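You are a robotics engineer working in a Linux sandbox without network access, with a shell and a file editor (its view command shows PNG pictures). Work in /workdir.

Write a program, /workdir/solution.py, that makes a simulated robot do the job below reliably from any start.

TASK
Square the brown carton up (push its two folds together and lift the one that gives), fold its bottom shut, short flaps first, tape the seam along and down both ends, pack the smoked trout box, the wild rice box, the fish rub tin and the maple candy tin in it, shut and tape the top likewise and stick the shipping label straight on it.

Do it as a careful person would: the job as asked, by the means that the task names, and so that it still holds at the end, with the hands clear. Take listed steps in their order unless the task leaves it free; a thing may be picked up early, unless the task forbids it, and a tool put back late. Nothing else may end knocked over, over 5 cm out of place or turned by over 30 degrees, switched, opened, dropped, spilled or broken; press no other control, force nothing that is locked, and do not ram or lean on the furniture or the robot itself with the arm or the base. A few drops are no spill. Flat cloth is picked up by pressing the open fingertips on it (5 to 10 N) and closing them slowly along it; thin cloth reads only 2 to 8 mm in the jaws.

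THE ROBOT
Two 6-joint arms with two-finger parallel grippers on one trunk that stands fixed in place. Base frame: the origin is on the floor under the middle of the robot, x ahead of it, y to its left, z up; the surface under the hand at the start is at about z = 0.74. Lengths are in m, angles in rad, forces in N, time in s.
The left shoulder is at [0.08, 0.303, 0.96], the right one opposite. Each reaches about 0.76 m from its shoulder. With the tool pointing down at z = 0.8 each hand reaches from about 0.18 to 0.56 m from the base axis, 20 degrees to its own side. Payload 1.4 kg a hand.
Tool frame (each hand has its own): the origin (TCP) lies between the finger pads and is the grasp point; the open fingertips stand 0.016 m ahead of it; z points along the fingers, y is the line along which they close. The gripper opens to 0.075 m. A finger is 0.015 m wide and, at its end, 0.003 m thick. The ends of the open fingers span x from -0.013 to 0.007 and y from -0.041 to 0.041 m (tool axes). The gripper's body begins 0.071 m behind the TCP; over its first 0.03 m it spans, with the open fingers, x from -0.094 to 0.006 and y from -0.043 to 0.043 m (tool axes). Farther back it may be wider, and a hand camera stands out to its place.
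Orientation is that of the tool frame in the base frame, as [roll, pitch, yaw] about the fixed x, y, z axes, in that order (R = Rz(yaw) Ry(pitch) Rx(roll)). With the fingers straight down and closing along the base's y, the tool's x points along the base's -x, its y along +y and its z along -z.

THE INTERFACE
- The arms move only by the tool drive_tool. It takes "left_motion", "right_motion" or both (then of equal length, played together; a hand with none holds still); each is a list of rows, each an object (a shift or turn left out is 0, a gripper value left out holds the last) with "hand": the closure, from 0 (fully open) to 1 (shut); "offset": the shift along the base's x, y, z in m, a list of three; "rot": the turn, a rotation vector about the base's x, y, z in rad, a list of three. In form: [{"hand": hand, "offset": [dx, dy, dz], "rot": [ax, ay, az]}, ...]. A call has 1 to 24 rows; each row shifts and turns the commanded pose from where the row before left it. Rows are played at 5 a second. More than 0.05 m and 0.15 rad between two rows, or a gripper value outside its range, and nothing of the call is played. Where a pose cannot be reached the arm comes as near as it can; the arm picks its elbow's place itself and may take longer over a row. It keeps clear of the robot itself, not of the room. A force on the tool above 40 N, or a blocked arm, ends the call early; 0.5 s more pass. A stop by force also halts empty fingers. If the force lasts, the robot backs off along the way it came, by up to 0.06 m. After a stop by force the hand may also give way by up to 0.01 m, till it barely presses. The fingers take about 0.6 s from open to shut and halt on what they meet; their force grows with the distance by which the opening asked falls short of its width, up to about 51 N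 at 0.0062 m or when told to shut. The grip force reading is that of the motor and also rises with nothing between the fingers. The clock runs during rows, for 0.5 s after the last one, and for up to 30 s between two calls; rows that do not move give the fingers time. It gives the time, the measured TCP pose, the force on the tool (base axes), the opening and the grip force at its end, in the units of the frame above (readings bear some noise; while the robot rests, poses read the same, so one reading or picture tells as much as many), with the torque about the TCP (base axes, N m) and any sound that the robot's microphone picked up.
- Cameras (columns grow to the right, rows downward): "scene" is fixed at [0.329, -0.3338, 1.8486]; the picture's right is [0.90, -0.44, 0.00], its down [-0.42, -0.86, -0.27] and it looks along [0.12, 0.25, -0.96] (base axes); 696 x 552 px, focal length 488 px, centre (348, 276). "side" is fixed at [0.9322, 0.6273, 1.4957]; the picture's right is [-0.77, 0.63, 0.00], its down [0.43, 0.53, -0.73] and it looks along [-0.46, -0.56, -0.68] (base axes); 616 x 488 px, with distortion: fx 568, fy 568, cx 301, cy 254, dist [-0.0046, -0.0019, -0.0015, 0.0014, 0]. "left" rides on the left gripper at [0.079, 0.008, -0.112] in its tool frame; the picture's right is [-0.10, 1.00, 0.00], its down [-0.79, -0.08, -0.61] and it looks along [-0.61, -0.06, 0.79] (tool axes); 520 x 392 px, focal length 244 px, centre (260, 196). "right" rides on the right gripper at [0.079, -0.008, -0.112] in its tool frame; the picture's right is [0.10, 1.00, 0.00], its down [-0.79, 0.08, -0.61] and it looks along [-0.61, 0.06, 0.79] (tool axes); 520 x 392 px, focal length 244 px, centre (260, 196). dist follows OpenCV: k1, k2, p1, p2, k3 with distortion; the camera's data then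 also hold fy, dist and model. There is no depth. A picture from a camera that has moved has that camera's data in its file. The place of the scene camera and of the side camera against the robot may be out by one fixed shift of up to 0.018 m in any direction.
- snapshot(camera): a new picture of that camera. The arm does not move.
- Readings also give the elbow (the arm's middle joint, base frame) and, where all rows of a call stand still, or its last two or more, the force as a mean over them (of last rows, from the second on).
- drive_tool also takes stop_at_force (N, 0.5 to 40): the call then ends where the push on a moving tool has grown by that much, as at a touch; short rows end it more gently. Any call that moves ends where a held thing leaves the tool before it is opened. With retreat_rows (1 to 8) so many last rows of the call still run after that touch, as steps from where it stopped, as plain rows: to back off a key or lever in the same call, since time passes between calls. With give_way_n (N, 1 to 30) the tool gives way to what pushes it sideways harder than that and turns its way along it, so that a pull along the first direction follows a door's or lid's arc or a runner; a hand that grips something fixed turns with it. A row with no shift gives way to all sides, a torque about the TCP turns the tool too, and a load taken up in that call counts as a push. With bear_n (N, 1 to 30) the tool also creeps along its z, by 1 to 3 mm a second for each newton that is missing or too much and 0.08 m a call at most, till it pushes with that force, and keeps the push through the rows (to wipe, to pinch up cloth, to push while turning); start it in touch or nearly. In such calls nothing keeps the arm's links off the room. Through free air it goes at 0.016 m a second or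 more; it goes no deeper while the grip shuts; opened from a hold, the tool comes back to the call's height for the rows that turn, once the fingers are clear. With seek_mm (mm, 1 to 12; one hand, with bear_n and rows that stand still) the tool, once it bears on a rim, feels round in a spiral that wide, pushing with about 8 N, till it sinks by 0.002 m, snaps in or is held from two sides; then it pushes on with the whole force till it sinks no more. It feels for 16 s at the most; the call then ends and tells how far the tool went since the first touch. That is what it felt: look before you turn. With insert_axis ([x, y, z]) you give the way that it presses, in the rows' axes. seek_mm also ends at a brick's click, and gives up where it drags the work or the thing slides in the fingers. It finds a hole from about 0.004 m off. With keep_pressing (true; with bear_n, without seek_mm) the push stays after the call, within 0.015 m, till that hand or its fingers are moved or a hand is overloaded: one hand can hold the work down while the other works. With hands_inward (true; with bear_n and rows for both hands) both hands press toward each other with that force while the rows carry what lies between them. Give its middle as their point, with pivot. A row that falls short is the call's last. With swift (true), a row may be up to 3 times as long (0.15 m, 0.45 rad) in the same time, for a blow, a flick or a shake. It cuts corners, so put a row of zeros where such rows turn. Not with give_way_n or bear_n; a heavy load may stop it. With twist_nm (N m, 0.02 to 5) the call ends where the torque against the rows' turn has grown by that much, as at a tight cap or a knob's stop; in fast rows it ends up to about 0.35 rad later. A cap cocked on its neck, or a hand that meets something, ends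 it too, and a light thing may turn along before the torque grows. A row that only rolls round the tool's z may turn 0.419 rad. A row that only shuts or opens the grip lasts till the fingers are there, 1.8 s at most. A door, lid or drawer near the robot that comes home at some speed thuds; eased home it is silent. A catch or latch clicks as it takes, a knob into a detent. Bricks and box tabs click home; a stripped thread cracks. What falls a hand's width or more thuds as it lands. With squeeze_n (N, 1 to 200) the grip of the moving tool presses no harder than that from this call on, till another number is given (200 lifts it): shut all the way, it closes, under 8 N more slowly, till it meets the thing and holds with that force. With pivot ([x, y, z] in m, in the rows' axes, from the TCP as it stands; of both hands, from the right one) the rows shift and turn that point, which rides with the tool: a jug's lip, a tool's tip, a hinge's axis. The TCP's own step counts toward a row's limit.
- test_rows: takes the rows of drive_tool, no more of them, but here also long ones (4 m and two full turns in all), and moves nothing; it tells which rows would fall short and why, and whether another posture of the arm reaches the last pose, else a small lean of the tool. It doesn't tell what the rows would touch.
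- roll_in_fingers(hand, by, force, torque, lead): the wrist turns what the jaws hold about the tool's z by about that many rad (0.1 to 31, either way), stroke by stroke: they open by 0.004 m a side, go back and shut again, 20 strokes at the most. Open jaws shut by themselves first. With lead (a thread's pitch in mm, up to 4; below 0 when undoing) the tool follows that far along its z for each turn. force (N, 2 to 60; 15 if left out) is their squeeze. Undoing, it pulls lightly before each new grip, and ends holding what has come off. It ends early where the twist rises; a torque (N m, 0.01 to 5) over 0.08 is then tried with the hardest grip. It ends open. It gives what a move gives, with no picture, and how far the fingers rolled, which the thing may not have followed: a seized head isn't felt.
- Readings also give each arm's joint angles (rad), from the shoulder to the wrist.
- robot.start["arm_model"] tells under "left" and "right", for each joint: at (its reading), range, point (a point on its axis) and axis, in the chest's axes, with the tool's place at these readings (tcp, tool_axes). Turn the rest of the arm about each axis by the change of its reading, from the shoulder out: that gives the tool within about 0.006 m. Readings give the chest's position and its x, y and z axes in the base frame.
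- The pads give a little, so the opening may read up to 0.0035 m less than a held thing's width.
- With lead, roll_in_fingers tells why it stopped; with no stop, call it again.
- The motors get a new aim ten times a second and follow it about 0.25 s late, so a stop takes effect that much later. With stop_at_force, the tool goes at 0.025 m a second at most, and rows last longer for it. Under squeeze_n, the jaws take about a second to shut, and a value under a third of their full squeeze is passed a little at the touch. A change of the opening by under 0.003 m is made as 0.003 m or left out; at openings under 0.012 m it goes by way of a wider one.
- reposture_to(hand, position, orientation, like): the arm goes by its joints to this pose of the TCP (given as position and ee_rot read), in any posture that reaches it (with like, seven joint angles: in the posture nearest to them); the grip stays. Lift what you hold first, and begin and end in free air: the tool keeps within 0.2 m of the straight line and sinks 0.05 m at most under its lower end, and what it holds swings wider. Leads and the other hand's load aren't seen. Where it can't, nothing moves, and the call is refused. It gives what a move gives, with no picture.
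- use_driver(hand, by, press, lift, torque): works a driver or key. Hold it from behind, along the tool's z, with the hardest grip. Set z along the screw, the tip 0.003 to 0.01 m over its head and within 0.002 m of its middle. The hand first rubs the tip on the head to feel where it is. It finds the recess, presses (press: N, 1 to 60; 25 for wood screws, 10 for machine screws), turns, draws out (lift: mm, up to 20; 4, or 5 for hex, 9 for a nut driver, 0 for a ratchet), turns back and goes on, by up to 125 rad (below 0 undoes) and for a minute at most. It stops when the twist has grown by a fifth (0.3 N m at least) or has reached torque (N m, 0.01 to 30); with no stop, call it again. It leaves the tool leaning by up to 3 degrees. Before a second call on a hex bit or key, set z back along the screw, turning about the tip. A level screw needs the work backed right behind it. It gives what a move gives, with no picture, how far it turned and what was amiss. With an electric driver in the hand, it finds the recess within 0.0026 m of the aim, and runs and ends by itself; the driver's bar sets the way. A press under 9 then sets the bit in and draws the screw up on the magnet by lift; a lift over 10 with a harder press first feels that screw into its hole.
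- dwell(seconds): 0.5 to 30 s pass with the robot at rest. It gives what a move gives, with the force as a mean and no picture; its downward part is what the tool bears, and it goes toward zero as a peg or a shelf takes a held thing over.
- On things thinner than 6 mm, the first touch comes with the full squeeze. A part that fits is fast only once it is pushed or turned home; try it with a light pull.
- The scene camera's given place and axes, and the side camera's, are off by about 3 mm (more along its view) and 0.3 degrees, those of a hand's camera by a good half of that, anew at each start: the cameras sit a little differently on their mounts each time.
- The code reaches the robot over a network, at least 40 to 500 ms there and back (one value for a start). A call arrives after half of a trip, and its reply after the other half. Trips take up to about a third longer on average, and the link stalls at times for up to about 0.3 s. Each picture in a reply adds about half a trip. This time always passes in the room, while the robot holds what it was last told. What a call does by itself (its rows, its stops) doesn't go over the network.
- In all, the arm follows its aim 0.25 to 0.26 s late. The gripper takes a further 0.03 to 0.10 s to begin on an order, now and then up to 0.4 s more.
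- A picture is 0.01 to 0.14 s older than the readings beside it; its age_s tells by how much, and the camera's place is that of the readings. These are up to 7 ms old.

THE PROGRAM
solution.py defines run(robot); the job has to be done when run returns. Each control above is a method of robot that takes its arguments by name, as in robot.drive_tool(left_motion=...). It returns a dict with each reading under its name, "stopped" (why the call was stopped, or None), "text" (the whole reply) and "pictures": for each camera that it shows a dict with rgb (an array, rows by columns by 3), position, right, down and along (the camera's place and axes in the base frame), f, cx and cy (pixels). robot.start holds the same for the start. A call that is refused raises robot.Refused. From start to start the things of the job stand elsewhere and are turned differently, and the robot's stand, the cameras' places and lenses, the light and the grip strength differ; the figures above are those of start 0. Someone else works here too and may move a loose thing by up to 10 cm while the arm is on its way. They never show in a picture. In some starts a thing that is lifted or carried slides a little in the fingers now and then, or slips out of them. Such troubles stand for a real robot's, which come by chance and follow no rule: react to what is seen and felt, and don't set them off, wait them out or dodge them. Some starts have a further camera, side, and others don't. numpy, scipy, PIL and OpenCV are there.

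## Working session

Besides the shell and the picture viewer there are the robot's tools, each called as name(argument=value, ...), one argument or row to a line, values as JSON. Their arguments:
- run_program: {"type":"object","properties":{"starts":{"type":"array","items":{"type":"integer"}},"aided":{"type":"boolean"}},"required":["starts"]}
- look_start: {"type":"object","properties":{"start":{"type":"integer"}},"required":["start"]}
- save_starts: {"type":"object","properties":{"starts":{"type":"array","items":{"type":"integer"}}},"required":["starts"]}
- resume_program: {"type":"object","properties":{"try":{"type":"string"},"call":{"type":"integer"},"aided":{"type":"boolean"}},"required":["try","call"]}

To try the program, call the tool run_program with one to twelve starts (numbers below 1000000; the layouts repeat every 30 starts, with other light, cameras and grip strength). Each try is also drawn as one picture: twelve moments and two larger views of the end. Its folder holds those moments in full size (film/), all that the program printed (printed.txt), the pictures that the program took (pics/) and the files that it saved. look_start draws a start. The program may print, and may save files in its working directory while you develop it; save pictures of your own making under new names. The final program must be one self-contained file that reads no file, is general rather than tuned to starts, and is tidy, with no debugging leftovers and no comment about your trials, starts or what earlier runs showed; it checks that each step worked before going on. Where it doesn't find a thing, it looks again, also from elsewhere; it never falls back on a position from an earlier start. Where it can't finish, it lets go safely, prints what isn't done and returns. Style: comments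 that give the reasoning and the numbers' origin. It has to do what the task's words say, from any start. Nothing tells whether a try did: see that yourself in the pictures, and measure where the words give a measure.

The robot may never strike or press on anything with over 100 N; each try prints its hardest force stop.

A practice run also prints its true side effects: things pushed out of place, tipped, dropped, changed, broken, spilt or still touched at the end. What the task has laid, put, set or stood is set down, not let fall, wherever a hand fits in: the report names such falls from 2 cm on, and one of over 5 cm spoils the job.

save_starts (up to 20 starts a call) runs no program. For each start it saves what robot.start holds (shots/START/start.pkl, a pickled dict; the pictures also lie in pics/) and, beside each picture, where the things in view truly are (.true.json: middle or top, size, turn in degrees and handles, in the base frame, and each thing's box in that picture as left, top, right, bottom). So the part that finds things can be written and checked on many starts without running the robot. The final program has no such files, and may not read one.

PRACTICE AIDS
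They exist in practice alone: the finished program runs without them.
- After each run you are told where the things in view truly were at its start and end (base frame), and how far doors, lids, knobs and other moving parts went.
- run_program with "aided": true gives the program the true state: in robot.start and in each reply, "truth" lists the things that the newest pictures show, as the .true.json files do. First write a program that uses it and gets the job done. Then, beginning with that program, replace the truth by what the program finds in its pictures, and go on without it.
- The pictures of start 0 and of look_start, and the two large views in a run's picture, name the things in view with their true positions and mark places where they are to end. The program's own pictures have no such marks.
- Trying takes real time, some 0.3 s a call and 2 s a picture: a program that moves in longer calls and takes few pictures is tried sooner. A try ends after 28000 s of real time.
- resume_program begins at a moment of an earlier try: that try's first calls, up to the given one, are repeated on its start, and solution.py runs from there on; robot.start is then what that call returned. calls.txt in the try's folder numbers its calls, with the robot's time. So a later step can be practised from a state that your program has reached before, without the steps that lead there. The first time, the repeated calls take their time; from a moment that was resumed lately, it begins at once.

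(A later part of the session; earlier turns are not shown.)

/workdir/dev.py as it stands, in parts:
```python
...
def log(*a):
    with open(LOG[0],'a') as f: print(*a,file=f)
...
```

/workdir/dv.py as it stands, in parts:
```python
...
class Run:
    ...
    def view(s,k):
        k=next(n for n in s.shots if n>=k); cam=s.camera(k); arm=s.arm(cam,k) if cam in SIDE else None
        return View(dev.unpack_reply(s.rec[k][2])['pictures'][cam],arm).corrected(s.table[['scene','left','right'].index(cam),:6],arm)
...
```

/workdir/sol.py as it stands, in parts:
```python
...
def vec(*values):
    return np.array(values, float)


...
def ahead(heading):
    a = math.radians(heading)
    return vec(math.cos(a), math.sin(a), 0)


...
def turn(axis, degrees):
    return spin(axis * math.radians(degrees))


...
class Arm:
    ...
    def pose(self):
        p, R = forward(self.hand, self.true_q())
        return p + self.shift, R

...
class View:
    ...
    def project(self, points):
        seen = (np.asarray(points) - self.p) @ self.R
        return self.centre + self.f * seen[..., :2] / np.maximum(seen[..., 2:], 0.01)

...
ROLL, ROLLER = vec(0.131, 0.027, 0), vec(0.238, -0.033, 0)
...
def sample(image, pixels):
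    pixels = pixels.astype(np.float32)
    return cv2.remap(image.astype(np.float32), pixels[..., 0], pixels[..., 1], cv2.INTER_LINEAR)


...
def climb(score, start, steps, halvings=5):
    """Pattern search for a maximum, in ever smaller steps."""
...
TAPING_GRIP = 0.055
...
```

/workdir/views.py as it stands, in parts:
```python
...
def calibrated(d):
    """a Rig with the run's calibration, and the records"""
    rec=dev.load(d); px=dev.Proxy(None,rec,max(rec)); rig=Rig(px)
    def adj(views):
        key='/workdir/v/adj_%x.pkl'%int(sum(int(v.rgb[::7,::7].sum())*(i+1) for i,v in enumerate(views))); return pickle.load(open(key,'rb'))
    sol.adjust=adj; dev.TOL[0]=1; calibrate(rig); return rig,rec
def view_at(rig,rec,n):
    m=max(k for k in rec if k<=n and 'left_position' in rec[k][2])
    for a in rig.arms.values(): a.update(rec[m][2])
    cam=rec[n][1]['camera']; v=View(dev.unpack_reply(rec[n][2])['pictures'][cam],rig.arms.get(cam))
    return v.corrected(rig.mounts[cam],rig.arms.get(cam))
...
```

```bash
cd /workdir && cat > t3.py <<'E'
from views import *
np.set_printoptions(precision=4,suppress=True,linewidth=220)
rig,rec=calibrated('runs/094_start10')
def fit(view,p,R,HUB,free=False):
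    logs=np.log(cv2.GaussianBlur(view.rgb.astype(np.float32),(0,0),1.0)+8); warm=logs[...,0]-logs[...,2]
    gaps=np.array([-.006,-.003,-.001,.001,.003,.006])
    rings=np.array([[ahead(a)*(HUB+g) for a in range(90,271,6)] for g in gaps])+vec(ROLL[0]-TAPING_GRIP,-ROLL[1],-0.024)
    def score(x):
        return (sample(warm,view.project(p+(rings+(x[0],x[1],x[3] if free else 0))@(R@turn(Y,x[2])).T)).mean(1)*np.sign(gaps)).mean()
    return climb(score,(0,0,0,0),(.004,.004,3,.004),6)
for n in (481,497,499,501):
    v=view_at(rig,rec,n); p,R=rig.right.pose(); t=[t for t in rec[n][2]['truth'] if 'gun' in t['name']][0]
    h=R.T@(vec(*t['handles'][0])-p); c=R.T@(vec(*t['centre'])-vec(*t['handles'][0]))
    print(n,'handle',h,'tilt %.1f'%-math.degrees(math.atan2(c[2],c[0])),[fit(v,p,R,H)[0][:3] for H in(.038,.040)],fit(v,p,R,.04,True))
E
./py t3.py
```

```text
481 handle [-0.0564  0.0019 -0.0061] tilt -6.9 [array([ -0.0028,  -0.0003, -12.    ]), array([ -0.0029,  -0.0011, -16.125 ])] (array([-0.0018, -0.0016, -7.875 ,  0.011 ]), np.float64(0.7160369356473287))
497 handle [-0.0599 -0.0013  0.0016] tilt -0.1 [array([-0.003 ,  0.0009, -6.2812]), array([ 0.0029,  0.0023, -1.2188])] (array([ 0.0032,  0.0023, -0.1875,  0.001 ]), np.float64(0.5686814455936352))
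499 handle [-0.0633  0.0024  0.003 ] tilt -0.7 [array([-0.002 ,  0.0006, -4.3125]), array([ 0.0021,  0.0011, -1.6875])] (array([ 0.0014,  0.001 , -2.625 ,  0.0001]), np.float64(0.4623982844253381))
501 handle [-0.0567  0.0016 -0.0059] tilt -5.8 [array([ -0.0028,  -0.0001, -10.2188]), array([ -0.0031,  -0.001 , -14.5312])] (array([-0.0021, -0.0014, -7.875 ,  0.0088]), np.float64(0.7123055011034012))
```

```bash
cd /workdir && ls && wc -l parts/* && cat parts/00_head* parts/10_geometry* parts/20_motion*
```

```text
__pycache__
ba.py
ba2.py
ba3.py
ba4.py
ba5.py
calfit.py
cam.py
cap.py
cl.py
core.py
crop.py
dev.py
devsol.py
dry.py
dv.py
ed.py
fl.py
fm.py
gn.py
hue.py
l
l.txt
lab1.py
lab2.py
last
ld.py
ld2.py
lead.py
lg
lib.py
ll
mk
mont.py
moved.py
notes.py
old
parts
pic.py
pics
pk.py
pk2.py
pth.py
py
r.txt
resume
rp.py
runs
shots
sol.py
solution.py
st
st.py
start0
t1.py
t2.py
t3.py
tp.py
truth0.pkl
tst.py
tv.py
tv2.py
tx.py
v
views.py
vis.py
vs.py
wf.py
   15 parts/00_head.py
  140 parts/10_geometry.py
  289 parts/20_motion.py
  156 parts/30_calibration.py
  233 parts/40_vision.py
   84 parts/45_carton_vision.py
  209 parts/50_room.py
  179 parts/60_clear.py
  123 parts/70_erect.py
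  249 parts/75_flaps.py
  108 parts/80_tape.py
   86 parts/85_pack.py
   79 parts/88_label.py
   37 parts/90_run.py
 1987 total
"""Square up a carton, shut and tape its bottom, pack it, shut and tape its top, and label it.

Lengths are in m, forces in N, headings and tilts in degrees, joint angles in rad.
A carton's heading h is the direction across it: ahead(h) points to its far long
wall and ahead(h + 90) along the seam, to the robot's left.
"""
import itertools
import math
import re
from collections import namedtuple

import cv2
import numpy as np
from scipy import ndimage, optimize

# ---------------------------------------------------------------- geometry

X, Y, Z = np.eye(3)
ZERO = np.zeros(3)
SIDE = {"left": 1, "right": -1}
TABLE = 0.74


class Failed(Exception):
    """A step did not work."""


class Stopped(Failed):
    """The robot stopped an arm."""


def vec(*values):
    return np.array(values, float)


def norm(v):
    return float(np.linalg.norm(v))


def unit(v):
    return v / np.linalg.norm(v)


def at_height(p, z):
    return vec(p[0], p[1], z)


def ahead(heading):
    a = math.radians(heading)
    return vec(math.cos(a), math.sin(a), 0)


def heading_of(v):
    return math.degrees(math.atan2(v[1], v[0]))


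def wrap(angle, period=360):
    return (angle + period / 2) % period - period / 2


def spin(rotation_vector):
    return cv2.Rodrigues(np.asarray(rotation_vector, float))[0]


def rotvec(R):
    return cv2.Rodrigues(R)[0].ravel()


def turn(axis, degrees):
    return spin(axis * math.radians(degrees))


def frame(z, x):
    """Axes with the given z, and with x as near to the given x as can be."""
    z = unit(z)
    x = unit(x - z * (x @ z))
    return np.stack([x, np.cross(z, x), z], 1)


DOWN = frame(-Z, -X)


def down(yaw=0, pitch=0, roll=0):
    """Fingers down, their tips leaning by pitch towards ahead(yaw) and by roll to its left."""
    return turn(Z, yaw) @ turn(X, roll) @ turn(Y, -pitch) @ DOWN


def tip_at(p, R, x=0.0, y=0.0):
    """The TCP that brings the point (x, y) of the fingers' ends, 0.016 ahead of it, to p."""
    return p - R @ vec(x, y, 0.016)


def closure(opening):
    return 1 - opening / 0.075


# ---------------------------------------------------------------- kinematics

# The chain of robot.start["arm_model"], with the upper arm upright and the rest pointing ahead
# at zero. Its third joint is fixed, which leaves six. Each link is the one after its joint.
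JOINT_AXES = (Z, Y, Y, Y, Z, X)
LINKS = (vec(0.02, 0, 0), vec(0, 0, 0.264), vec(0.245, 0, 0.06), vec(0.074, 0, 0), ZERO,
         vec(0.1663, 0, -0.044))
TOOL_AT_ZERO = frame(X, -Z)
LOWEST = vec(-2.5, -1.536, -1.536, -1.536, -1.536, -2.059)
HIGHEST = vec(2.5, 2.059, 1.483, 1.536, 1.536, 2.059)
STRETCH = 0.514  # from shoulder to wrist, with the elbow 0.2 rad short of straight
CAMERA = vec(0.087, 0, -0.122)  # in the tool frame: its housing, a ball of 0.017 m
PLATE_EDGE = 0.16  # the plate that bears the arms ends here; it spans y = +-0.45 at z = 0.85


def shoulder(hand):
    return vec(0.06, 0.3 * SIDE[hand], 0.96)


def chain(hand, q):
    """The TCP, the tool's axes, and a point and the direction of each joint's axis."""
    p, R, points, axes = shoulder(hand), np.eye(3), [], []
    for angle, axis, link in zip(q, JOINT_AXES, LINKS):
        points.append(p)
        axes.append(R @ axis)
        R = R @ spin(axis * angle)
        p = p + R @ link
    return p, R @ TOOL_AT_ZERO, np.array(points), np.array(axes)


def forward(hand, q):
    return chain(hand, q)[:2]


def inverse(hand, p, R):
    """Joint angles for a pose, or for the nearest at full stretch; and the reach that is to spare."""
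    M = R @ TOOL_AT_ZERO.T
    x, y, z = p - M @ LINKS[5] - shoulder(hand)
    azimuth = math.atan2(y, x)
    M = spin(-Z * azimuth) @ M
    pitch = math.atan2(-M[2, 0], M[0, 0])
    out = math.hypot(x, y) - LINKS[0][0] - LINKS[3][0] * math.cos(pitch)
    up = z + LINKS[3][0] * math.sin(pitch)
    upper, fore = LINKS[1][2], math.hypot(*LINKS[2])
    distance = math.hypot(out, up)
    bend = math.acos(max(-1, (min(distance, STRETCH) ** 2 - upper ** 2 - fore ** 2) / (2 * upper * fore)))
    lift = math.atan2(out, up) - math.atan2(fore * math.sin(bend), upper + fore * math.cos(bend))
    elbow = bend - math.atan2(LINKS[2][0], LINKS[2][2])
    q = vec(azimuth, lift, elbow, wrap(pitch - lift - elbow, 2 * math.pi),
            math.asin(max(-1, min(1, M[1, 0]))), math.atan2(-M[1, 2], M[1, 1]))
    return q, STRETCH - distance


def joint_torques(hand, q, forces):
    """The joints' torques from forces, given as (place in the tool's frame, force)."""
    p, R, points, axes = chain(hand, q)
    return sum((np.cross(p + R @ place - points, force) * axes).sum(1) for place, force in forces)


# ---------------------------------------------------------------- motion

# A joint trails its command by torque / STIFFNESS and by its FRICTION band: both follow from
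# commanded against read joint angles. Beyond the reading it gives way by FLEX, as the hand
# cameras show. The hand's weight, and its place in the tool frame, serve only for that sag.
STIFFNESS = vec(80, 80, 80, 10, 10, 10)
FRICTION = vec(0.0045, 0.009, 0.008, 0.008, 0.009, 0.007)
FLEX = np.radians([0, 0.1, 0.09, 0.4, 0.8, 0])
HAND_WEIGHT = (vec(-0.032, 0, -0.11), -7.5 * Z)
FINGERTIPS = vec(0, 0, 0.012)

# A waypoint: the true pose, the closure, and the force to press with. None keeps the last.
Way = namedtuple("Way", "p R grip push", defaults=[None] * 4)


class Arm:
    """One arm: turns true poses into commands, and readings into true poses."""

    def __init__(self, hand, reading):
        self.hand = hand
        self.offsets, self.shift = np.zeros(6), ZERO  # true less read; set by calibrate()
        self.load, self.contact = (ZERO, 0.0), FINGERTIPS
        self.origin = None  # the pose at which it took what it carries
        self.push = ZERO
        self.update(reading)
        self.restart()

    def update(self, reading):
        roll, pitch, yaw = reading[self.hand + "_ee_rot"]
        self.read_pose = (vec(*reading[self.hand + "_position"]),
                          spin(Z * yaw) @ spin(Y * pitch) @ spin(X * roll))
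        self.read_q = inverse(self.hand, *self.read_pose)[0]
        self.opening = reading[self.hand + "_grip_width"]

    def restart(self):
        """Go on from where the arm is."""
        self.take_stop()
        self.push, self.rubbing, self.trim = ZERO, np.zeros(6), np.zeros(6)
        self.q, (self.p, self.R) = self.true_q(), self.pose()

    def take_stop(self):
        """A stop makes the pose of that moment the command. A load then draws the arm down from it."""
        self.sent = forward(self.hand, self.read_q + 0.75 * self.bearing(self.read_q) / STIFFNESS)
        self.unsure = True

    def find_command(self):
        """After a stop the command is in some doubt. At rest in free air, the lag shows its error."""
        p, R = self.pose()
        if self.unsure and (norm(p - self.p) > 0.005 or norm(rotvec(R @ self.R.T)) > 0.03):
            self.sent = (self.sent[0] + p - self.p, R @ self.R.T @ self.sent[1])
        self.unsure = False

    def bearing(self, q):
        place, weight = self.load
        return joint_torques(self.hand, q, [(place, weight * Z)])

    def pressing(self, q):
        return joint_torques(self.hand, q, [(self.contact, self.push)])

    def sag(self, q):
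        return FLEX * (joint_torques(self.hand, q, [HAND_WEIGHT]) - self.bearing(q) - self.pressing(q))

    def true_q(self):
        return self.read_q + self.offsets + self.sag(self.read_q)

    def pose(self):
        p, R = forward(self.hand, self.true_q())
        return p + self.shift, R

    def lag(self):
        """Where the TCP is, less where it should be."""
        return self.pose()[0] - self.p

    def carry(self, mass_at, weight):
        """Bear a weight that hangs at this point from here on."""
        self.load = (self.R.T @ (mass_at - self.p), weight)

    def aim(self, p, R, push):
        """The pose to command so that the tool comes to rest at p, R and presses with push."""
        q = inverse(self.hand, p - self.shift, R)[0]
        # A joint's friction changes sides within 0.002 rad of turning back.
        self.rubbing = np.clip(self.rubbing + (q - self.q) / 0.002, -1, 1)
        self.trim = self.trim * math.exp(-norm(q - self.q) / 0.8)  # it holds near where it was found
        self.q, self.p, self.R, self.push = q, p, R, push
        rest = q - self.offsets - self.sag(q)
        free = rest + self.bearing(q) / STIFFNESS + FRICTION * self.rubbing + self.trim
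        lead, read = self.pressing(q) / STIFFNESS, forward(self.hand, rest)[0]
        for part in np.linspace(1, 0, 41):  # the robot takes an arm 0.1 m from its command for blocked
            command = forward(self.hand, np.clip(free + part * lead, LOWEST + 0.005, HIGHEST - 0.005))
            if norm(command[0] - p) < 0.092 and norm(command[0] - read) < 0.086:
                break
        return command

    def margin(self, p, R):
        """How far a pose is from the arm's limits, in rad; 0.01 m counts as 0.08 rad."""
        q, spare = inverse(self.hand, p - self.shift, R)
        x, y, z = p + R @ CAMERA
        clear = max(x - PLATE_EDGE - 0.015, abs(y) - 0.47, z - 1.04)  # of the plate and the shoulder
        return min((q - self.offsets - LOWEST).min(), (HIGHEST - q + self.offsets).min(), 8 * spare, 8 * clear)

    def leaned(self, p, R):
        """R, leaned away from the shoulder by as little as it takes to reach p with ease."""
        axis = np.cross(unit(at_height(p - shoulder(self.hand), 0)), Z)
        return max((turn(axis, lean) @ R for lean in range(0, 62, 2)), key=lambda Q: min(self.margin(p, Q), 0.12))

    def raised(self, p, R, grip=None):
        """A waypoint in free air, where the tool may lean if it has to."""
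        return Way(p, self.leaned(p, R), grip, ZERO)

    def rise(self, z):
        return self.raised(at_height(self.p, max(z, self.p[2])), self.R)

    def swing(self, *goals):
        """Waypoints that go to each goal by turning all joints evenly."""
        q, ways = self.q, []
        for goal in goals:
            end = inverse(self.hand, goal.p - self.shift, goal.R)[0]
            for f in np.linspace(0, 1, 2 + int(np.abs(end - q).max() / 0.12))[1:]:
                p, R = forward(self.hand, q + (end - q) * f)
                ways.append(Way(p + self.shift, R, goal.grip, ZERO))
            q = end
        return ways


class Rig:
    """Both arms and the cameras."""

    def __init__(self, robot):
        self.robot = robot
        self.arms = {hand: Arm(hand, robot.start) for hand in SIDE}
        self.left, self.right = self.arms["left"], self.arms["right"]
        self.mounts = {camera: np.zeros(6) for camera in ("scene", *SIDE)}
        self.heard, self.doubted = "", []

    def call(self, control, **arguments):
        try:
            reply = getattr(self.robot, control)(**arguments)
        except self.robot.Refused as refusal:
            raise Failed(f"a call was refused ({refusal})")
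        if "left_position" in reply:
            for arm in self.arms.values():
                arm.update(reply)
        self.heard += " ".join(line for line in reply["text"].splitlines() if "heard" in line)
        return reply

    def move(self, left=None, right=None, step=0.03, swivel=0.11, hold=0):
        """Lead the hands through their waypoints in step, then stay for hold rows."""
        lists = {self.arms[hand]: ways if isinstance(ways, list) else [ways]
                 for hand, ways in (("left", left), ("right", right)) if ways is not None}
        rows = []
        for ways in itertools.zip_longest(*lists.values(), fillvalue=Way()):
            legs, count = {}, 1
            for arm, way in zip(lists, ways):
                shift = ZERO if way.p is None else way.p - arm.p
                twist = ZERO if way.R is None else rotvec(way.R @ arm.R.T)
                extra = ZERO if way.push is None else way.push - arm.push
                legs[arm] = (arm.p, arm.R, arm.push, shift, twist, extra, way.grip)
                # Forces grow by 2 N a row at most.
                count = max(count, math.ceil(max(norm(shift) / step, norm(twist) / swivel,
                                                 norm(extra) / 2) - 1e-6))
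            for f in np.arange(1, count + 1) / count:
                rows.append({arm: (*arm.aim(p + shift * f, spin(twist * f) @ R, push + extra * f), grip)
                             for arm, (p, R, push, shift, twist, extra, grip) in legs.items()})
        self.play(rows + rows[-1:] * hold)

    def play(self, rows):
        """Send commanded poses, in calls of 24 rows of at most 0.05 m and 0.15 rad."""
        jolts = 0
        while rows:
            motions, sources, done = {arm: [] for arm in rows[0]}, [], 0
            while done < len(rows) and len(sources) < 24:
                gaps = {arm: (p - arm.sent[0], rotvec(R @ arm.sent[1].T), grip)
                        for arm, (p, R, grip) in rows[done].items()}
                parts = max(1, *(math.ceil(max(norm(shift) / 0.049, norm(twist) / 0.148))
                                 for shift, twist, _ in gaps.values()))
                for arm, (shift, twist, grip) in gaps.items():
                    row = {"offset": (shift / parts).tolist(), "rot": (twist / parts).tolist()}
                    motions[arm].append(row if grip is None else dict(row, hand=float(grip)))
                    arm.sent = (arm.sent[0] + shift / parts, spin(twist / parts) @ arm.sent[1])
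                sources.append(done)
                done += parts == 1
            reply = self.call("drive_tool", **{arm.hand + "_motion": m for arm, m in motions.items()})
            for arm in motions:
                arm.unsure |= "out of reach" in reply["text"]
            stopped = reply["stopped"]
            if stopped:
                row = re.search(r"row (\d+)", stopped)
                jolts += "passed its limit" in stopped
                # A held thing "leaves" when a flap slides off the fingers, too; true losses show in
                # the opening. And arms this soft reach the force limit only in the jolt of a touch.
                if not row or not ("held thing left" in stopped or "passed its limit" in stopped and jolts == 1):
                    for arm in self.arms.values():
                        arm.restart()
                    raise Stopped(f"an arm stopped ({stopped})")
                # The stop also takes the push from an arm that was holding still.
                idle = {arm: (*arm.sent, None) for arm in self.arms.values() if arm not in motions}
                rows, done = [{**idle, **row} for row in rows], sources[int(row.group(1)) - 1]
                for arm in self.arms.values():
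                    arm.take_stop()
            rows = rows[done:]

    def travel(self, left=None, right=None):
        """A quick move through free air."""
        self.move(left, right, step=0.045, swivel=0.14)

    def settle(self, *hands):
        """In free air: take out what the joints' friction has left, down to 2 mm and a degree."""
        for _ in range(2):
            ways = {}
            for hand in hands:
                arm = self.arms[hand]
                p, R = arm.pose()
                if norm(p - arm.p) > 0.002 or norm(rotvec(R @ arm.R.T)) > 0.015:
                    error = arm.q - arm.true_q()
                    off = np.abs(error) > 0.002
                    arm.rubbing = np.where(off, np.sign(error), arm.rubbing)
                    arm.trim = np.clip(arm.trim + np.where(off, 0.8 * error, 0), -0.04, 0.04)
                    ways[hand] = Way()
            if ways:
                self.move(**ways)

    def reach(self, step=0.015, **ways):
        """The last stretch to a grip. Say whether the fingers got there without meeting anything."""
        try:
            self.move(step=step, **ways)
            if all(norm(self.arms[hand].lag()) < 0.009 for hand in ways):
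                self.settle(*ways)
                return True
        except Stopped:
            pass
        return False

    def park(self, *hands):
        """Beside the trunk, where the scene camera sees past the arms."""
        goals = {hand: Way(vec(0.16, 0.58 * SIDE[hand], 1.0), down(75 * SIDE[hand])) for hand in hands}
        ways = {hand: self.arms[hand].swing(goal) for hand, goal in goals.items()
                if norm(self.arms[hand].p - goal.p) > 0.02}
        if ways:
            self.travel(**ways)
            for hand in ways:
                self.arms[hand].find_command()

    def look(self, camera="scene"):
        picture = self.call("snapshot", camera=camera)["pictures"][camera]
        view = View(picture, self.arms.get(camera))
        return view.corrected(self.mounts[camera], self.arms.get(camera))


class View:
    """A picture and its camera. Axes: right, down, along."""

    def __init__(self, picture, arm):
        self.rgb, self.f = np.asarray(picture["rgb"]), picture["f"]
        self.centre = vec(picture["cx"], picture["cy"]) - 0.5  # counted from a pixel's middle
        self.p, self.R = vec(*picture["position"]), frame(vec(*picture["along"]), vec(*picture["right"]))
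        self.hand = arm.hand if arm else None
        if arm:
            p, R = arm.read_pose
            self.mount = (R.T @ (self.p - p), R.T @ self.R)
            self.q = arm.read_q + arm.sag(arm.read_q)
        else:
            self.mount = (self.p, self.R)

    def place(self, error, offsets=None, shift=None):
        """The camera's pose for an error (shift, turn) of its mount and for its arm's errors."""
        p, R = self.mount[0] + error[:3], spin(error[3:]) @ self.mount[1]
        if self.hand:
            tcp, tool = forward(self.hand, self.q + offsets)
            return tcp + shift + tool @ p, tool @ R
        return p, R

    def corrected(self, error, arm):
        self.p, self.R = self.place(error, arm.offsets, arm.shift) if arm else self.place(error)
        return self

    def project(self, points):
        seen = (np.asarray(points) - self.p) @ self.R
        return self.centre + self.f * seen[..., :2] / np.maximum(seen[..., 2:], 0.01)

    def bearings(self, pixels):
        flat = (np.asarray(pixels, float) - self.centre) / self.f
        rays = np.concatenate([flat, np.ones_like(flat[..., :1])], -1)
        return rays / np.linalg.norm(rays, axis=-1, keepdims=True)

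    def on_plane(self, pixels, z):
        rays = self.bearings(pixels) @ self.R.T
        return self.p + rays * (z - self.p[2]) / rays[..., 2:]
```

```bash
cd /workdir && cat parts/30_* parts/40_* 
```

```text
# ---------------------------------------------------------------- calibration

# The joints read up to some degrees off and the scene camera is shifted. Both follow from
# pictures of the same things from many postures, by a bundle adjustment.

# The shut fingers and the gripper's body, as a hand camera sees them.
HAND_IN_PICTURE = np.array([(259, 145), (303, 175), (348, 240), (353, 285), (408, 285), (413, 392),
                            (121, 392), (111, 285), (181, 280), (186, 230), (231, 175)])


def level(yaw, dip, roll):
    """Fingers towards ahead(yaw), dipping a little; roll 0 has the camera below them."""
    z = turn(ahead(yaw + 90), dip) @ ahead(yaw)
    return turn(z, roll) @ frame(z, -Z)


# For the left hand; the right takes their mirror images. They work each wrist joint through
# its range, and keep 0.15 m over the things on the table and 0.1 m short of the leaflet.
LOOKOUTS = [(vec(0.25, 0.35, 1.0), down()), (vec(0.40, 0.45, 0.97), down(20, 15)),
            (vec(0.40, 0.28, 0.95), down(70, 10)), (vec(0.38, 0.15, 1.0), down(0, 20)),
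            (vec(0.42, 0.0, 1.0), down(-90, 40)), (vec(0.40, 0.10, 0.93), down(0, 10, -30)),
            (vec(0.42, 0.05, 0.95), level(-70, 25, 60)), (vec(0.45, 0.05, 1.0), level(0, 20, 60)),
            (vec(0.45, 0.2, 1.0), level(0, 30, -60))]


def lookout(hand, p, R):
    mirror = np.diag([1, SIDE[hand], 1])
    return Way(mirror @ p, mirror @ R @ mirror, 1)


def features(view):
    mask = np.full(view.rgb.shape[:2], 255, np.uint8)
    if view.hand:
        cv2.fillPoly(mask, [HAND_IN_PICTURE], 0)
    sift = cv2.SIFT_create(1500, contrastThreshold=0.025)
    points, marks = sift.detectAndCompute(cv2.cvtColor(view.rgb, cv2.COLOR_RGB2GRAY), mask)
    if len(points) < 12:
        return np.zeros((0, 3)), np.zeros((0, 128), np.float32)
    # SIFT doubles the picture first, which shifts its points by a quarter of a pixel.
    return view.bearings([vec(*k.pt) - 0.25 for k in points]), np.sqrt(marks / marks.sum(1, keepdims=True))


def matches(view_a, found_a, view_b, found_b):
    """Pairs of features that are alike, and that fit one motion near the one that was read."""
    (rays_a, marks_a), (rays_b, marks_b) = found_a, found_b
    if not len(rays_a) or not len(rays_b):
        return []
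    distance = 1 - marks_a @ marks_b.T
    i, j = np.arange(len(rays_a)), distance.argmin(1)
    best, second = np.partition(distance, 1, axis=1)[:, :2].T
    normals = np.cross(rays_a @ view_a.R.T, view_b.p - view_a.p)
    miss = np.abs((normals * (rays_b[j] @ view_b.R.T)).sum(1)) / (np.linalg.norm(normals, axis=1) + 1e-9)
    good = (distance.argmin(0)[j] == i) & (best < 0.64 * second) & (miss < 0.12)
    i, j = i[good], j[good]
    if len(i) < 12:
        return []
    _, fits = cv2.findEssentialMat(rays_a[i, :2] / rays_a[i, 2:], rays_b[j, :2] / rays_b[j, 2:],
                                   np.eye(3), cv2.RANSAC, 0.999, 0.005)
    if fits is None or np.count_nonzero(fits) < 12:
        return []
    return list(zip(i[fits.ravel() > 0], j[fits.ravel() > 0]))


def tracks(views):
    """Points seen in three views or more: for each sighting, its point, view and bearing."""
    found = [features(view) for view in views]
    groups = {}
    for a, b in itertools.combinations(range(len(views)), 2):
        for i, j in matches(views[a], found[a], views[b], found[b]):
            joined = groups.get((a, i), frozenset([(a, i)])) | groups.get((b, j), {(b, j)})
            groups.update(dict.fromkeys(joined, joined))
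    groups = [g for g in set(groups.values()) if len(g) >= 3 and len(dict(g)) == len(g)]
    if len(groups) < 40:
        raise Failed("too little is seen to calibrate the arms")
    sightings = [(k, v, found[v][0][i]) for k, group in enumerate(groups) for v, i in group]
    return [np.array(column) for column in zip(*sightings)]


def adjust(views):
    """The errors that explain the views best, and the median miss in pixels that remains.

    Each camera gets 15 numbers: its mount's shift and turn, its arm's joint offsets and shift.
    """
    point, seen_in, bearing = tracks(views)
    focal = np.array([view.f for view in views])[seen_in]
    block = {None: 0, "left": 1, "right": 2}
    # How large they may be, after the robot's description. The scene camera has no arm.
    of_hand = [0.0015] * 3 + [0.003] * 3 + [0.01] * 3 + [0.04] * 3 + [0.015] * 3
    spread = np.array([[0.01] * 3 + [0.005] * 3 + [0] * 9, of_hand, of_hand])
    free = spread > 0
    homes = {hand: inverse(hand, vec(0.35, 0.3 * side, 0.9), DOWN)[0] for hand, side in SIDE.items()}

    def errors(x):
        table = np.zeros(spread.shape)
        table[free] = x * spread[free]
        return table

    def misses(x, weight):
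        table = errors(x)
        poses = [view.place(*np.split(table[block[view.hand]], [6, 12])) for view in views]
        origin, axes = (np.array(column)[seen_in] for column in zip(*poses))
        rays = np.einsum("nij,nj->ni", axes, bearing)
        across = (np.eye(3) - rays[:, :, None] * rays[:, None]) * weight[:, None, None]
        normal, side = np.zeros((point.max() + 1, 3, 3)), np.zeros((point.max() + 1, 3, 1))
        np.add.at(normal, point, across)
        np.add.at(side, point, across @ origin[..., None])
        sight = np.linalg.solve(normal + 1e-3 * np.eye(3), side)[point, :, 0] - origin
        depth = (sight * rays).sum(1)
        return np.cross(sight, rays) * (focal / np.linalg.norm(sight, axis=1))[:, None], depth

    def residuals(x, trust, weight):
        # Pictures leave open a shift of everything together. The arms settle it: ahead of its
        # shoulder, fingers down, a TCP is where it reads but for some millimetres.
        drift = []
        for hand, q in homes.items():
            _, offsets, shift = np.split(errors(x)[block[hand]], [6, 12])
            drift.append(forward(hand, q + offsets)[0] + shift - forward(hand, q)[0] - HOME_BIAS)
        return np.concatenate([(misses(x, weight)[0] * np.sqrt(trust)[:, None]).ravel() / 0.5,
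                               np.ravel(drift) / 0.0015, x])

    x, weight = np.zeros(free.sum()), focal ** 2
    for scale in (20, 20, 8, 8, 3, 3, 1.5, 1.5, 1, 1):  # pixels; wrong matches fade out with it
        miss, depth = misses(x, weight)
        trust = (depth > 0) / (1 + (miss ** 2).sum(1) / scale ** 2) ** 2 + 1e-6
        weight = trust * (focal / np.clip(depth, 0.1, 5)) ** 2
        r = residuals(x, trust, weight)
        slopes = np.stack([residuals(x + d, trust, weight) - r for d in np.eye(len(x)) * 1e-3], 1) / 1e-3
        x = x - np.linalg.solve(slopes.T @ slopes, slopes.T @ r)
    return errors(x), np.median(np.linalg.norm(misses(x, weight)[0], axis=1))


HOME_BIAS = vec(0.002, 0, 0.003)


def calibrate(rig):
    """Correct the arms and the cameras; return all the views that were taken for it."""
    rig.park(*SIDE)
    views = [rig.look()]
    for hand in SIDE:
        for p, R in LOOKOUTS:
            ways = rig.arms[hand].swing(lookout(hand, p, R))
            rig.travel(**{hand: ways + [Way(), Way()]})  # two rows to come to rest
            views.append(rig.look(hand))
        rig.park(hand)
    table, miss = adjust(views)
    if miss > 1:
        raise Failed("the cameras could not be calibrated")
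    for camera, row in zip(("scene", *SIDE), table):
        rig.mounts[camera] = row[:6]
        if camera in SIDE:
            arm = rig.arms[camera]
            arm.offsets, arm.shift = row[6:12], row[12:]
            arm.q, (arm.p, arm.R) = arm.true_q(), arm.pose()
    return [view.corrected(rig.mounts[view.hand or "scene"], rig.arms.get(view.hand)) for view in views]


# ---------------------------------------------------------------- finding things

# Where a thing is: its reference point on the table and its heading.
Place = namedtuple("Place", "p heading")
Good = namedtuple("Good", "name colour length width height")
TROUT = Good("smoked trout box", "red", 0.12, 0.052, 0.028)
RICE = Good("wild rice box", "green", 0.10, 0.05, 0.036)
FISH_RUB = Good("fish rub tin", "yellow", 0.053, 0.053, 0.039)
MAPLE = Good("maple candy tin", "blue", 0.053, 0.053, 0.039)
GOODS = (TROUT, RICE, FISH_RUB, MAPLE)

# The carton: half its length and width, the height of its walls, the depth of its flaps.
HALF_L, HALF_W, WALL, FLAP = 0.11, 0.08, 0.101, 0.08
FLAT_HALF = (WALL / 2 + FLAP, HALF_L + HALF_W)

# The gun lying on its side, from its handle's middle, with x towards the roller.
GUN_AXIS = TABLE + 0.029
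ROLL, ROLLER = vec(0.131, 0.027, 0), vec(0.238, -0.033, 0)
LABEL_HEIGHT = TABLE + 0.075


class Colours:
    """A view's colours against the blue table's, which takes out the cast and the exposure."""

    def __init__(self, view):
        logs = np.log(cv2.GaussianBlur(view.rgb.astype(np.float32), (0, 0), 0.7) + 8)
        x, y = np.meshgrid(np.linspace(0.33, 0.75, 40), np.linspace(-0.62, 0.62, 100))
        table = sample(logs, view.project(np.stack([x, y, 0 * x + TABLE], -1))).reshape(-1, 3)
        table = table[(table[:, 2] - table[:, 0] > 0.1) & (table[:, 0] > math.log(50))]
        logs -= np.median(table, 0) if len(table) else np.median(logs, (0, 1))
        warm, light = logs[..., 0] - logs[..., 2], logs.mean(-1)
        green = logs[..., 1] - (logs[..., 0] + logs[..., 2]) / 2
        self.light = light
        # Each bound lies between the two colours that it parts. Grey is at a warmth of 0.25.
        table = (np.abs(warm) < 0.13) & (np.abs(green) < 0.06) & (np.abs(light + 0.15) < 0.45)
        # White print on blue blends to the table's colour, but only in thin lines.
        self.table = cv2.morphologyEx(table.astype(np.uint8), cv2.MORPH_OPEN, np.ones((5, 5), np.uint8)) > 0
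        # Glare pales a colour but leaves its hue: red is at 5 degrees, the tape roll 30, the
        # carton 33, yellow 45, green 123 and blue -142. The table has a fullness of 0.22.
        r, g, b = np.moveaxis(np.exp(logs + vec(-0.125, 0, 0.125)), -1, 0)
        hue = np.degrees(np.arctan2(math.sqrt(3) * (g - b), 2 * r - g - b))
        full = 1 - np.minimum(np.minimum(r, g), b) / np.maximum(np.maximum(r, g), b)
        self.blue = (np.abs(hue + 142) < 20) & (full > 0.33)
        self.red = (np.abs(hue) < 17) & (full > 0.35)
        self.green = (np.abs(hue - 120) < 45) & (full > 0.12) & (light > -1.1)
        self.yellow = (np.abs(hue - 50) < 10) & (full > 0.5)
        self.tan = (np.abs(hue - 30) < 10) & (full > 0.28)
        self.orange = self.tan & (full > 0.56)
        self.brown = self.tan & ~self.orange
        self.white = (light > 0.33) & (warm < 0.48)
        self.dark = (light < -0.1) & (warm > 0.1) & (warm < 0.5) & (np.abs(green) < 0.08)


def sample(image, pixels):
    pixels = pixels.astype(np.float32)
    return cv2.remap(image.astype(np.float32), pixels[..., 0], pixels[..., 1], cv2.INTER_LINEAR)


def block(half_x, half_y, bottom, top):
    return np.array(list(itertools.product((-half_x, half_x), (-half_y, half_y), (bottom, top))))


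def drum(radius, bottom, top):
    return np.array([at_height(ahead(a) * radius, z) for a in range(0, 360, 24) for z in (bottom, top)])


def is_tin(good):
    return good.length == good.width


def shape_of(good):
    """A shape is a list of convex solids, each given by its corners."""
    if is_tin(good):
        return [drum(good.width / 2, 0, good.height)]
    return [block(good.length / 2, good.width / 2, 0, good.height)]


GUN_SHAPE = [block(0.066, 0.012, 0.016, 0.042) + X * 0.005, drum(0.055, 0.005, 0.053) + ROLL]
LABEL_SHAPE = [block(0.057, 0.038, LABEL_HEIGHT - TABLE, LABEL_HEIGHT - TABLE)]
FLAT_SHAPE = [block(*FLAT_HALF, 0.001, 0.01)]


def placed(shape, x, y, heading):
    R = turn(Z, heading)
    return [solid @ R.T + (x, y, TABLE) for solid in shape]


def put(shape, place):
    return placed(shape, *place.p[:2], place.heading)


def outline(view, solids):
    """The solids' picture: a window of the view, and how much of each pixel in it they cover."""
    pixels = [np.clip(view.project(solid), -2000, 2000) for solid in solids]
    size = view.rgb.shape[1::-1]
    low = np.clip(np.vstack(pixels).min(0) - 1, 0, np.subtract(size, 1)).astype(int)
    high = np.clip(np.vstack(pixels).max(0) + 3, low + 1, size).astype(int)
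    mask = np.zeros((high - low)[::-1], np.uint8)
    for corners in pixels:
        cv2.fillConvexPoly(mask, cv2.convexHull(((corners - low) * 16).astype(np.int32)), 255, cv2.LINE_AA, 4)
    return np.s_[low[1]:high[1], low[0]:high[0]], mask * np.float32(1 / 255)


def covered(view, image, solids):
    window, mask = outline(view, solids)
    return float((image[window] * mask).sum())


def share(view, image, solids):
    """The mean of an image over the solids, counting what is outside the view as nothing."""
    whole = max(cv2.contourArea(cv2.convexHull(view.project(solid).astype(np.float32))) for solid in solids)
    return covered(view, image, solids) / max(outline(view, solids)[1].sum(), whole, 1)


def climb(score, start, steps, halvings=5):
    """Pattern search for a maximum, in ever smaller steps."""
    best, value = np.array(start, float), score(start)
    for size in 0.5 ** np.arange(halvings):
        for _ in range(30):
            before = value
            for step in np.vstack([np.diag(steps), -np.diag(steps)]) * size:
                trial = score(best + step)
                if trial > value:
                    best, value = best + step, trial
            if value == before:
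                break
    return best, value


def fit_shape(view, evidence, shape, seed, headings):
    """The place near seed where the shape covers most evidence, tried from several headings."""
    evidence = cv2.GaussianBlur(evidence.astype(np.float32), (0, 0), 1.0)

    def score(pose):
        return covered(view, evidence, placed(shape, *pose))

    starts = sorted(((*seed(heading)[:2], heading) for heading in headings), key=score)[-2:]
    (x, y, heading), _ = max((climb(score, start, (0.008, 0.008, 6)) for start in starts), key=lambda r: r[1])
    return Place(vec(x, y, TABLE), heading)


def blobs(view, mask, z, least, gap=0.012):
    """The middles at height z of a mask's patches on the table, largest first. least is in m2."""
    pixel = norm(view.p - view.on_plane(view.centre, z)) / view.f
    near = cv2.dilate(mask.astype(np.uint8), np.ones((int(gap / pixel) + 1,) * 2, np.uint8))
    count, labels = cv2.connectedComponents(near)
    points = view.on_plane(np.c_[columns, rows], z)
    inside = (np.abs(points[:, 0] - 0.5) < 0.33) & (np.abs(points[:, 1]) < 0.8)
    points, labels = points[inside], labels[rows, columns][inside]
    areas = np.bincount(labels, (np.linalg.norm(points - view.p, axis=1) / view.f) ** 2, count)
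    return [points[labels == k].mean(0) for k in np.argsort(-areas) if areas[k] > least]


def spot_good(view, good):
    colours = Colours(view)
    own = getattr(colours, good.colour)
    # The print and the lid's rim count a little; what belongs to other things counts against.
    evidence = np.where(own, 1, np.where(colours.table | colours.brown, -1, np.where(colours.dark, 0, 0.6)))
    shape = shape_of(good)
    for middle in blobs(view, own, TABLE + good.height * 0.8, 0.0003)[:4]:
        place = fit_shape(view, evidence, shape, lambda _: middle, [0] if is_tin(good) else range(0, 180, 15))
        solids = put(shape, place)
        around = put([shape[0] * (1.7, 1.7, 1)], place)
        # The gun is blue too: its handle runs on past a tin's rim, and its hub lies in the roll.
        gun = good is MAPLE and (covered(view, own, around) > 1.3 * covered(view, own, solids)
                                 or share(view, colours.orange, around) > 0.12)
        if not gun and share(view, own, solids) > 0.15 and share(view, evidence, solids) > 0.5:
            return place
    return None


def spot_gun(view):
    """By the blue hub in its roll of tape, and the blue handle beside that."""
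    colours = Colours(view)
    evidence = np.where(colours.orange | colours.blue, 1, np.where(colours.table, -1, np.where(colours.brown, 0, 0.3)))
    for middle in blobs(view, colours.blue, TABLE + 0.055, 0.0008, gap=0.002)[:5]:
        if share(view, colours.tan, placed([drum(0.052, 0.053, 0.053)], *middle[:2], 0)) > 0.2:
            place = fit_shape(view, evidence, GUN_SHAPE, lambda h: middle - turn(Z, h) @ ROLL, range(-180, 180, 6))
            handle, roll = put(GUN_SHAPE, place)
            if (share(view, colours.blue, [handle]) > 0.15 and share(view, colours.table, [handle]) < 0.25
                    and share(view, colours.tan | colours.blue, [roll]) > 0.6):
                return place
    return None


def spot_label(view):
    """Its heading points along it away from the robot: the end that stands out is the near one."""
    colours = Colours(view)
    for middle in blobs(view, colours.white, LABEL_HEIGHT, 0.003, gap=0.004)[:6]:
        # Close the print, which is thinner than 12 mm.
        size = int(0.012 * view.f / norm(middle - view.p)) // 2 * 2 + 1
        paper = cv2.morphologyEx(colours.white.astype(np.uint8), cv2.MORPH_CLOSE, np.ones((size, size), np.uint8))
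        place = fit_shape(view, paper * 2.0 - 1, LABEL_SHAPE, lambda _: middle, range(-90, 90, 15))
        inner, outer = (put([LABEL_SHAPE[0] * (k, k, 1)], place) for k in (1, 1.4))
        # It is the one white patch of just its size that has the black feeder around it.
        if (share(view, paper, inner) > 0.85 and covered(view, paper, outer) < 1.12 * covered(view, paper, inner)
                and share(view, colours.dark, outer) > 0.12):
            return Place(place.p, wrap(place.heading, 180))
    return None


def table_in_view(view, colours):
    """The pixels that have the table behind them. The floor around it is as brown as the carton."""
    mask = np.zeros(colours.table.shape, np.uint8)
    patches, count = ndimage.label(colours.table)
    if count:
        sizes = np.bincount(patches[colours.table])
        rows, columns = np.nonzero(sizes[patches] > 0.05 * sizes.max())
        cv2.fillConvexPoly(mask, cv2.convexHull(np.c_[columns, rows].astype(np.int32)), 1)
    return mask > 0


def spot_flat(view):
    """The flat carton's middle, headed so that its short upper panel is on the left."""
    colours = Colours(view)
    card = colours.brown & table_in_view(view, colours)
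    evidence = np.where(colours.table, -1, card)
    solid = cv2.erode(card.astype(np.uint8), np.ones((7, 7), np.uint8)) > 0
    for middle in blobs(view, solid, TABLE + 0.01, 0.02)[:2]:
        place = fit_shape(view, evidence, FLAT_SHAPE, lambda _: middle, range(-90, 90, 10))
        if share(view, evidence, put(FLAT_SHAPE, place)) > 0.5:
            # The slots between the upper flaps are dark lines 0.03 m to the left of the middle.
            def slots(heading):
                grid = np.array([[(x, y, 0.01) for x in (-0.115, -0.1, -0.085, -0.07, 0.07, 0.085, 0.1, 0.115)]
                                 for y in np.arange(0.02, 0.041, 0.001)])
                lines = sample(colours.light, view.project(placed([grid], *place.p[:2], heading)[0]))
                return (lines - np.median(lines, 0)).mean(1).min()

            return Place(place.p, wrap(min((place.heading, place.heading + 180), key=slots)))
    return None
```

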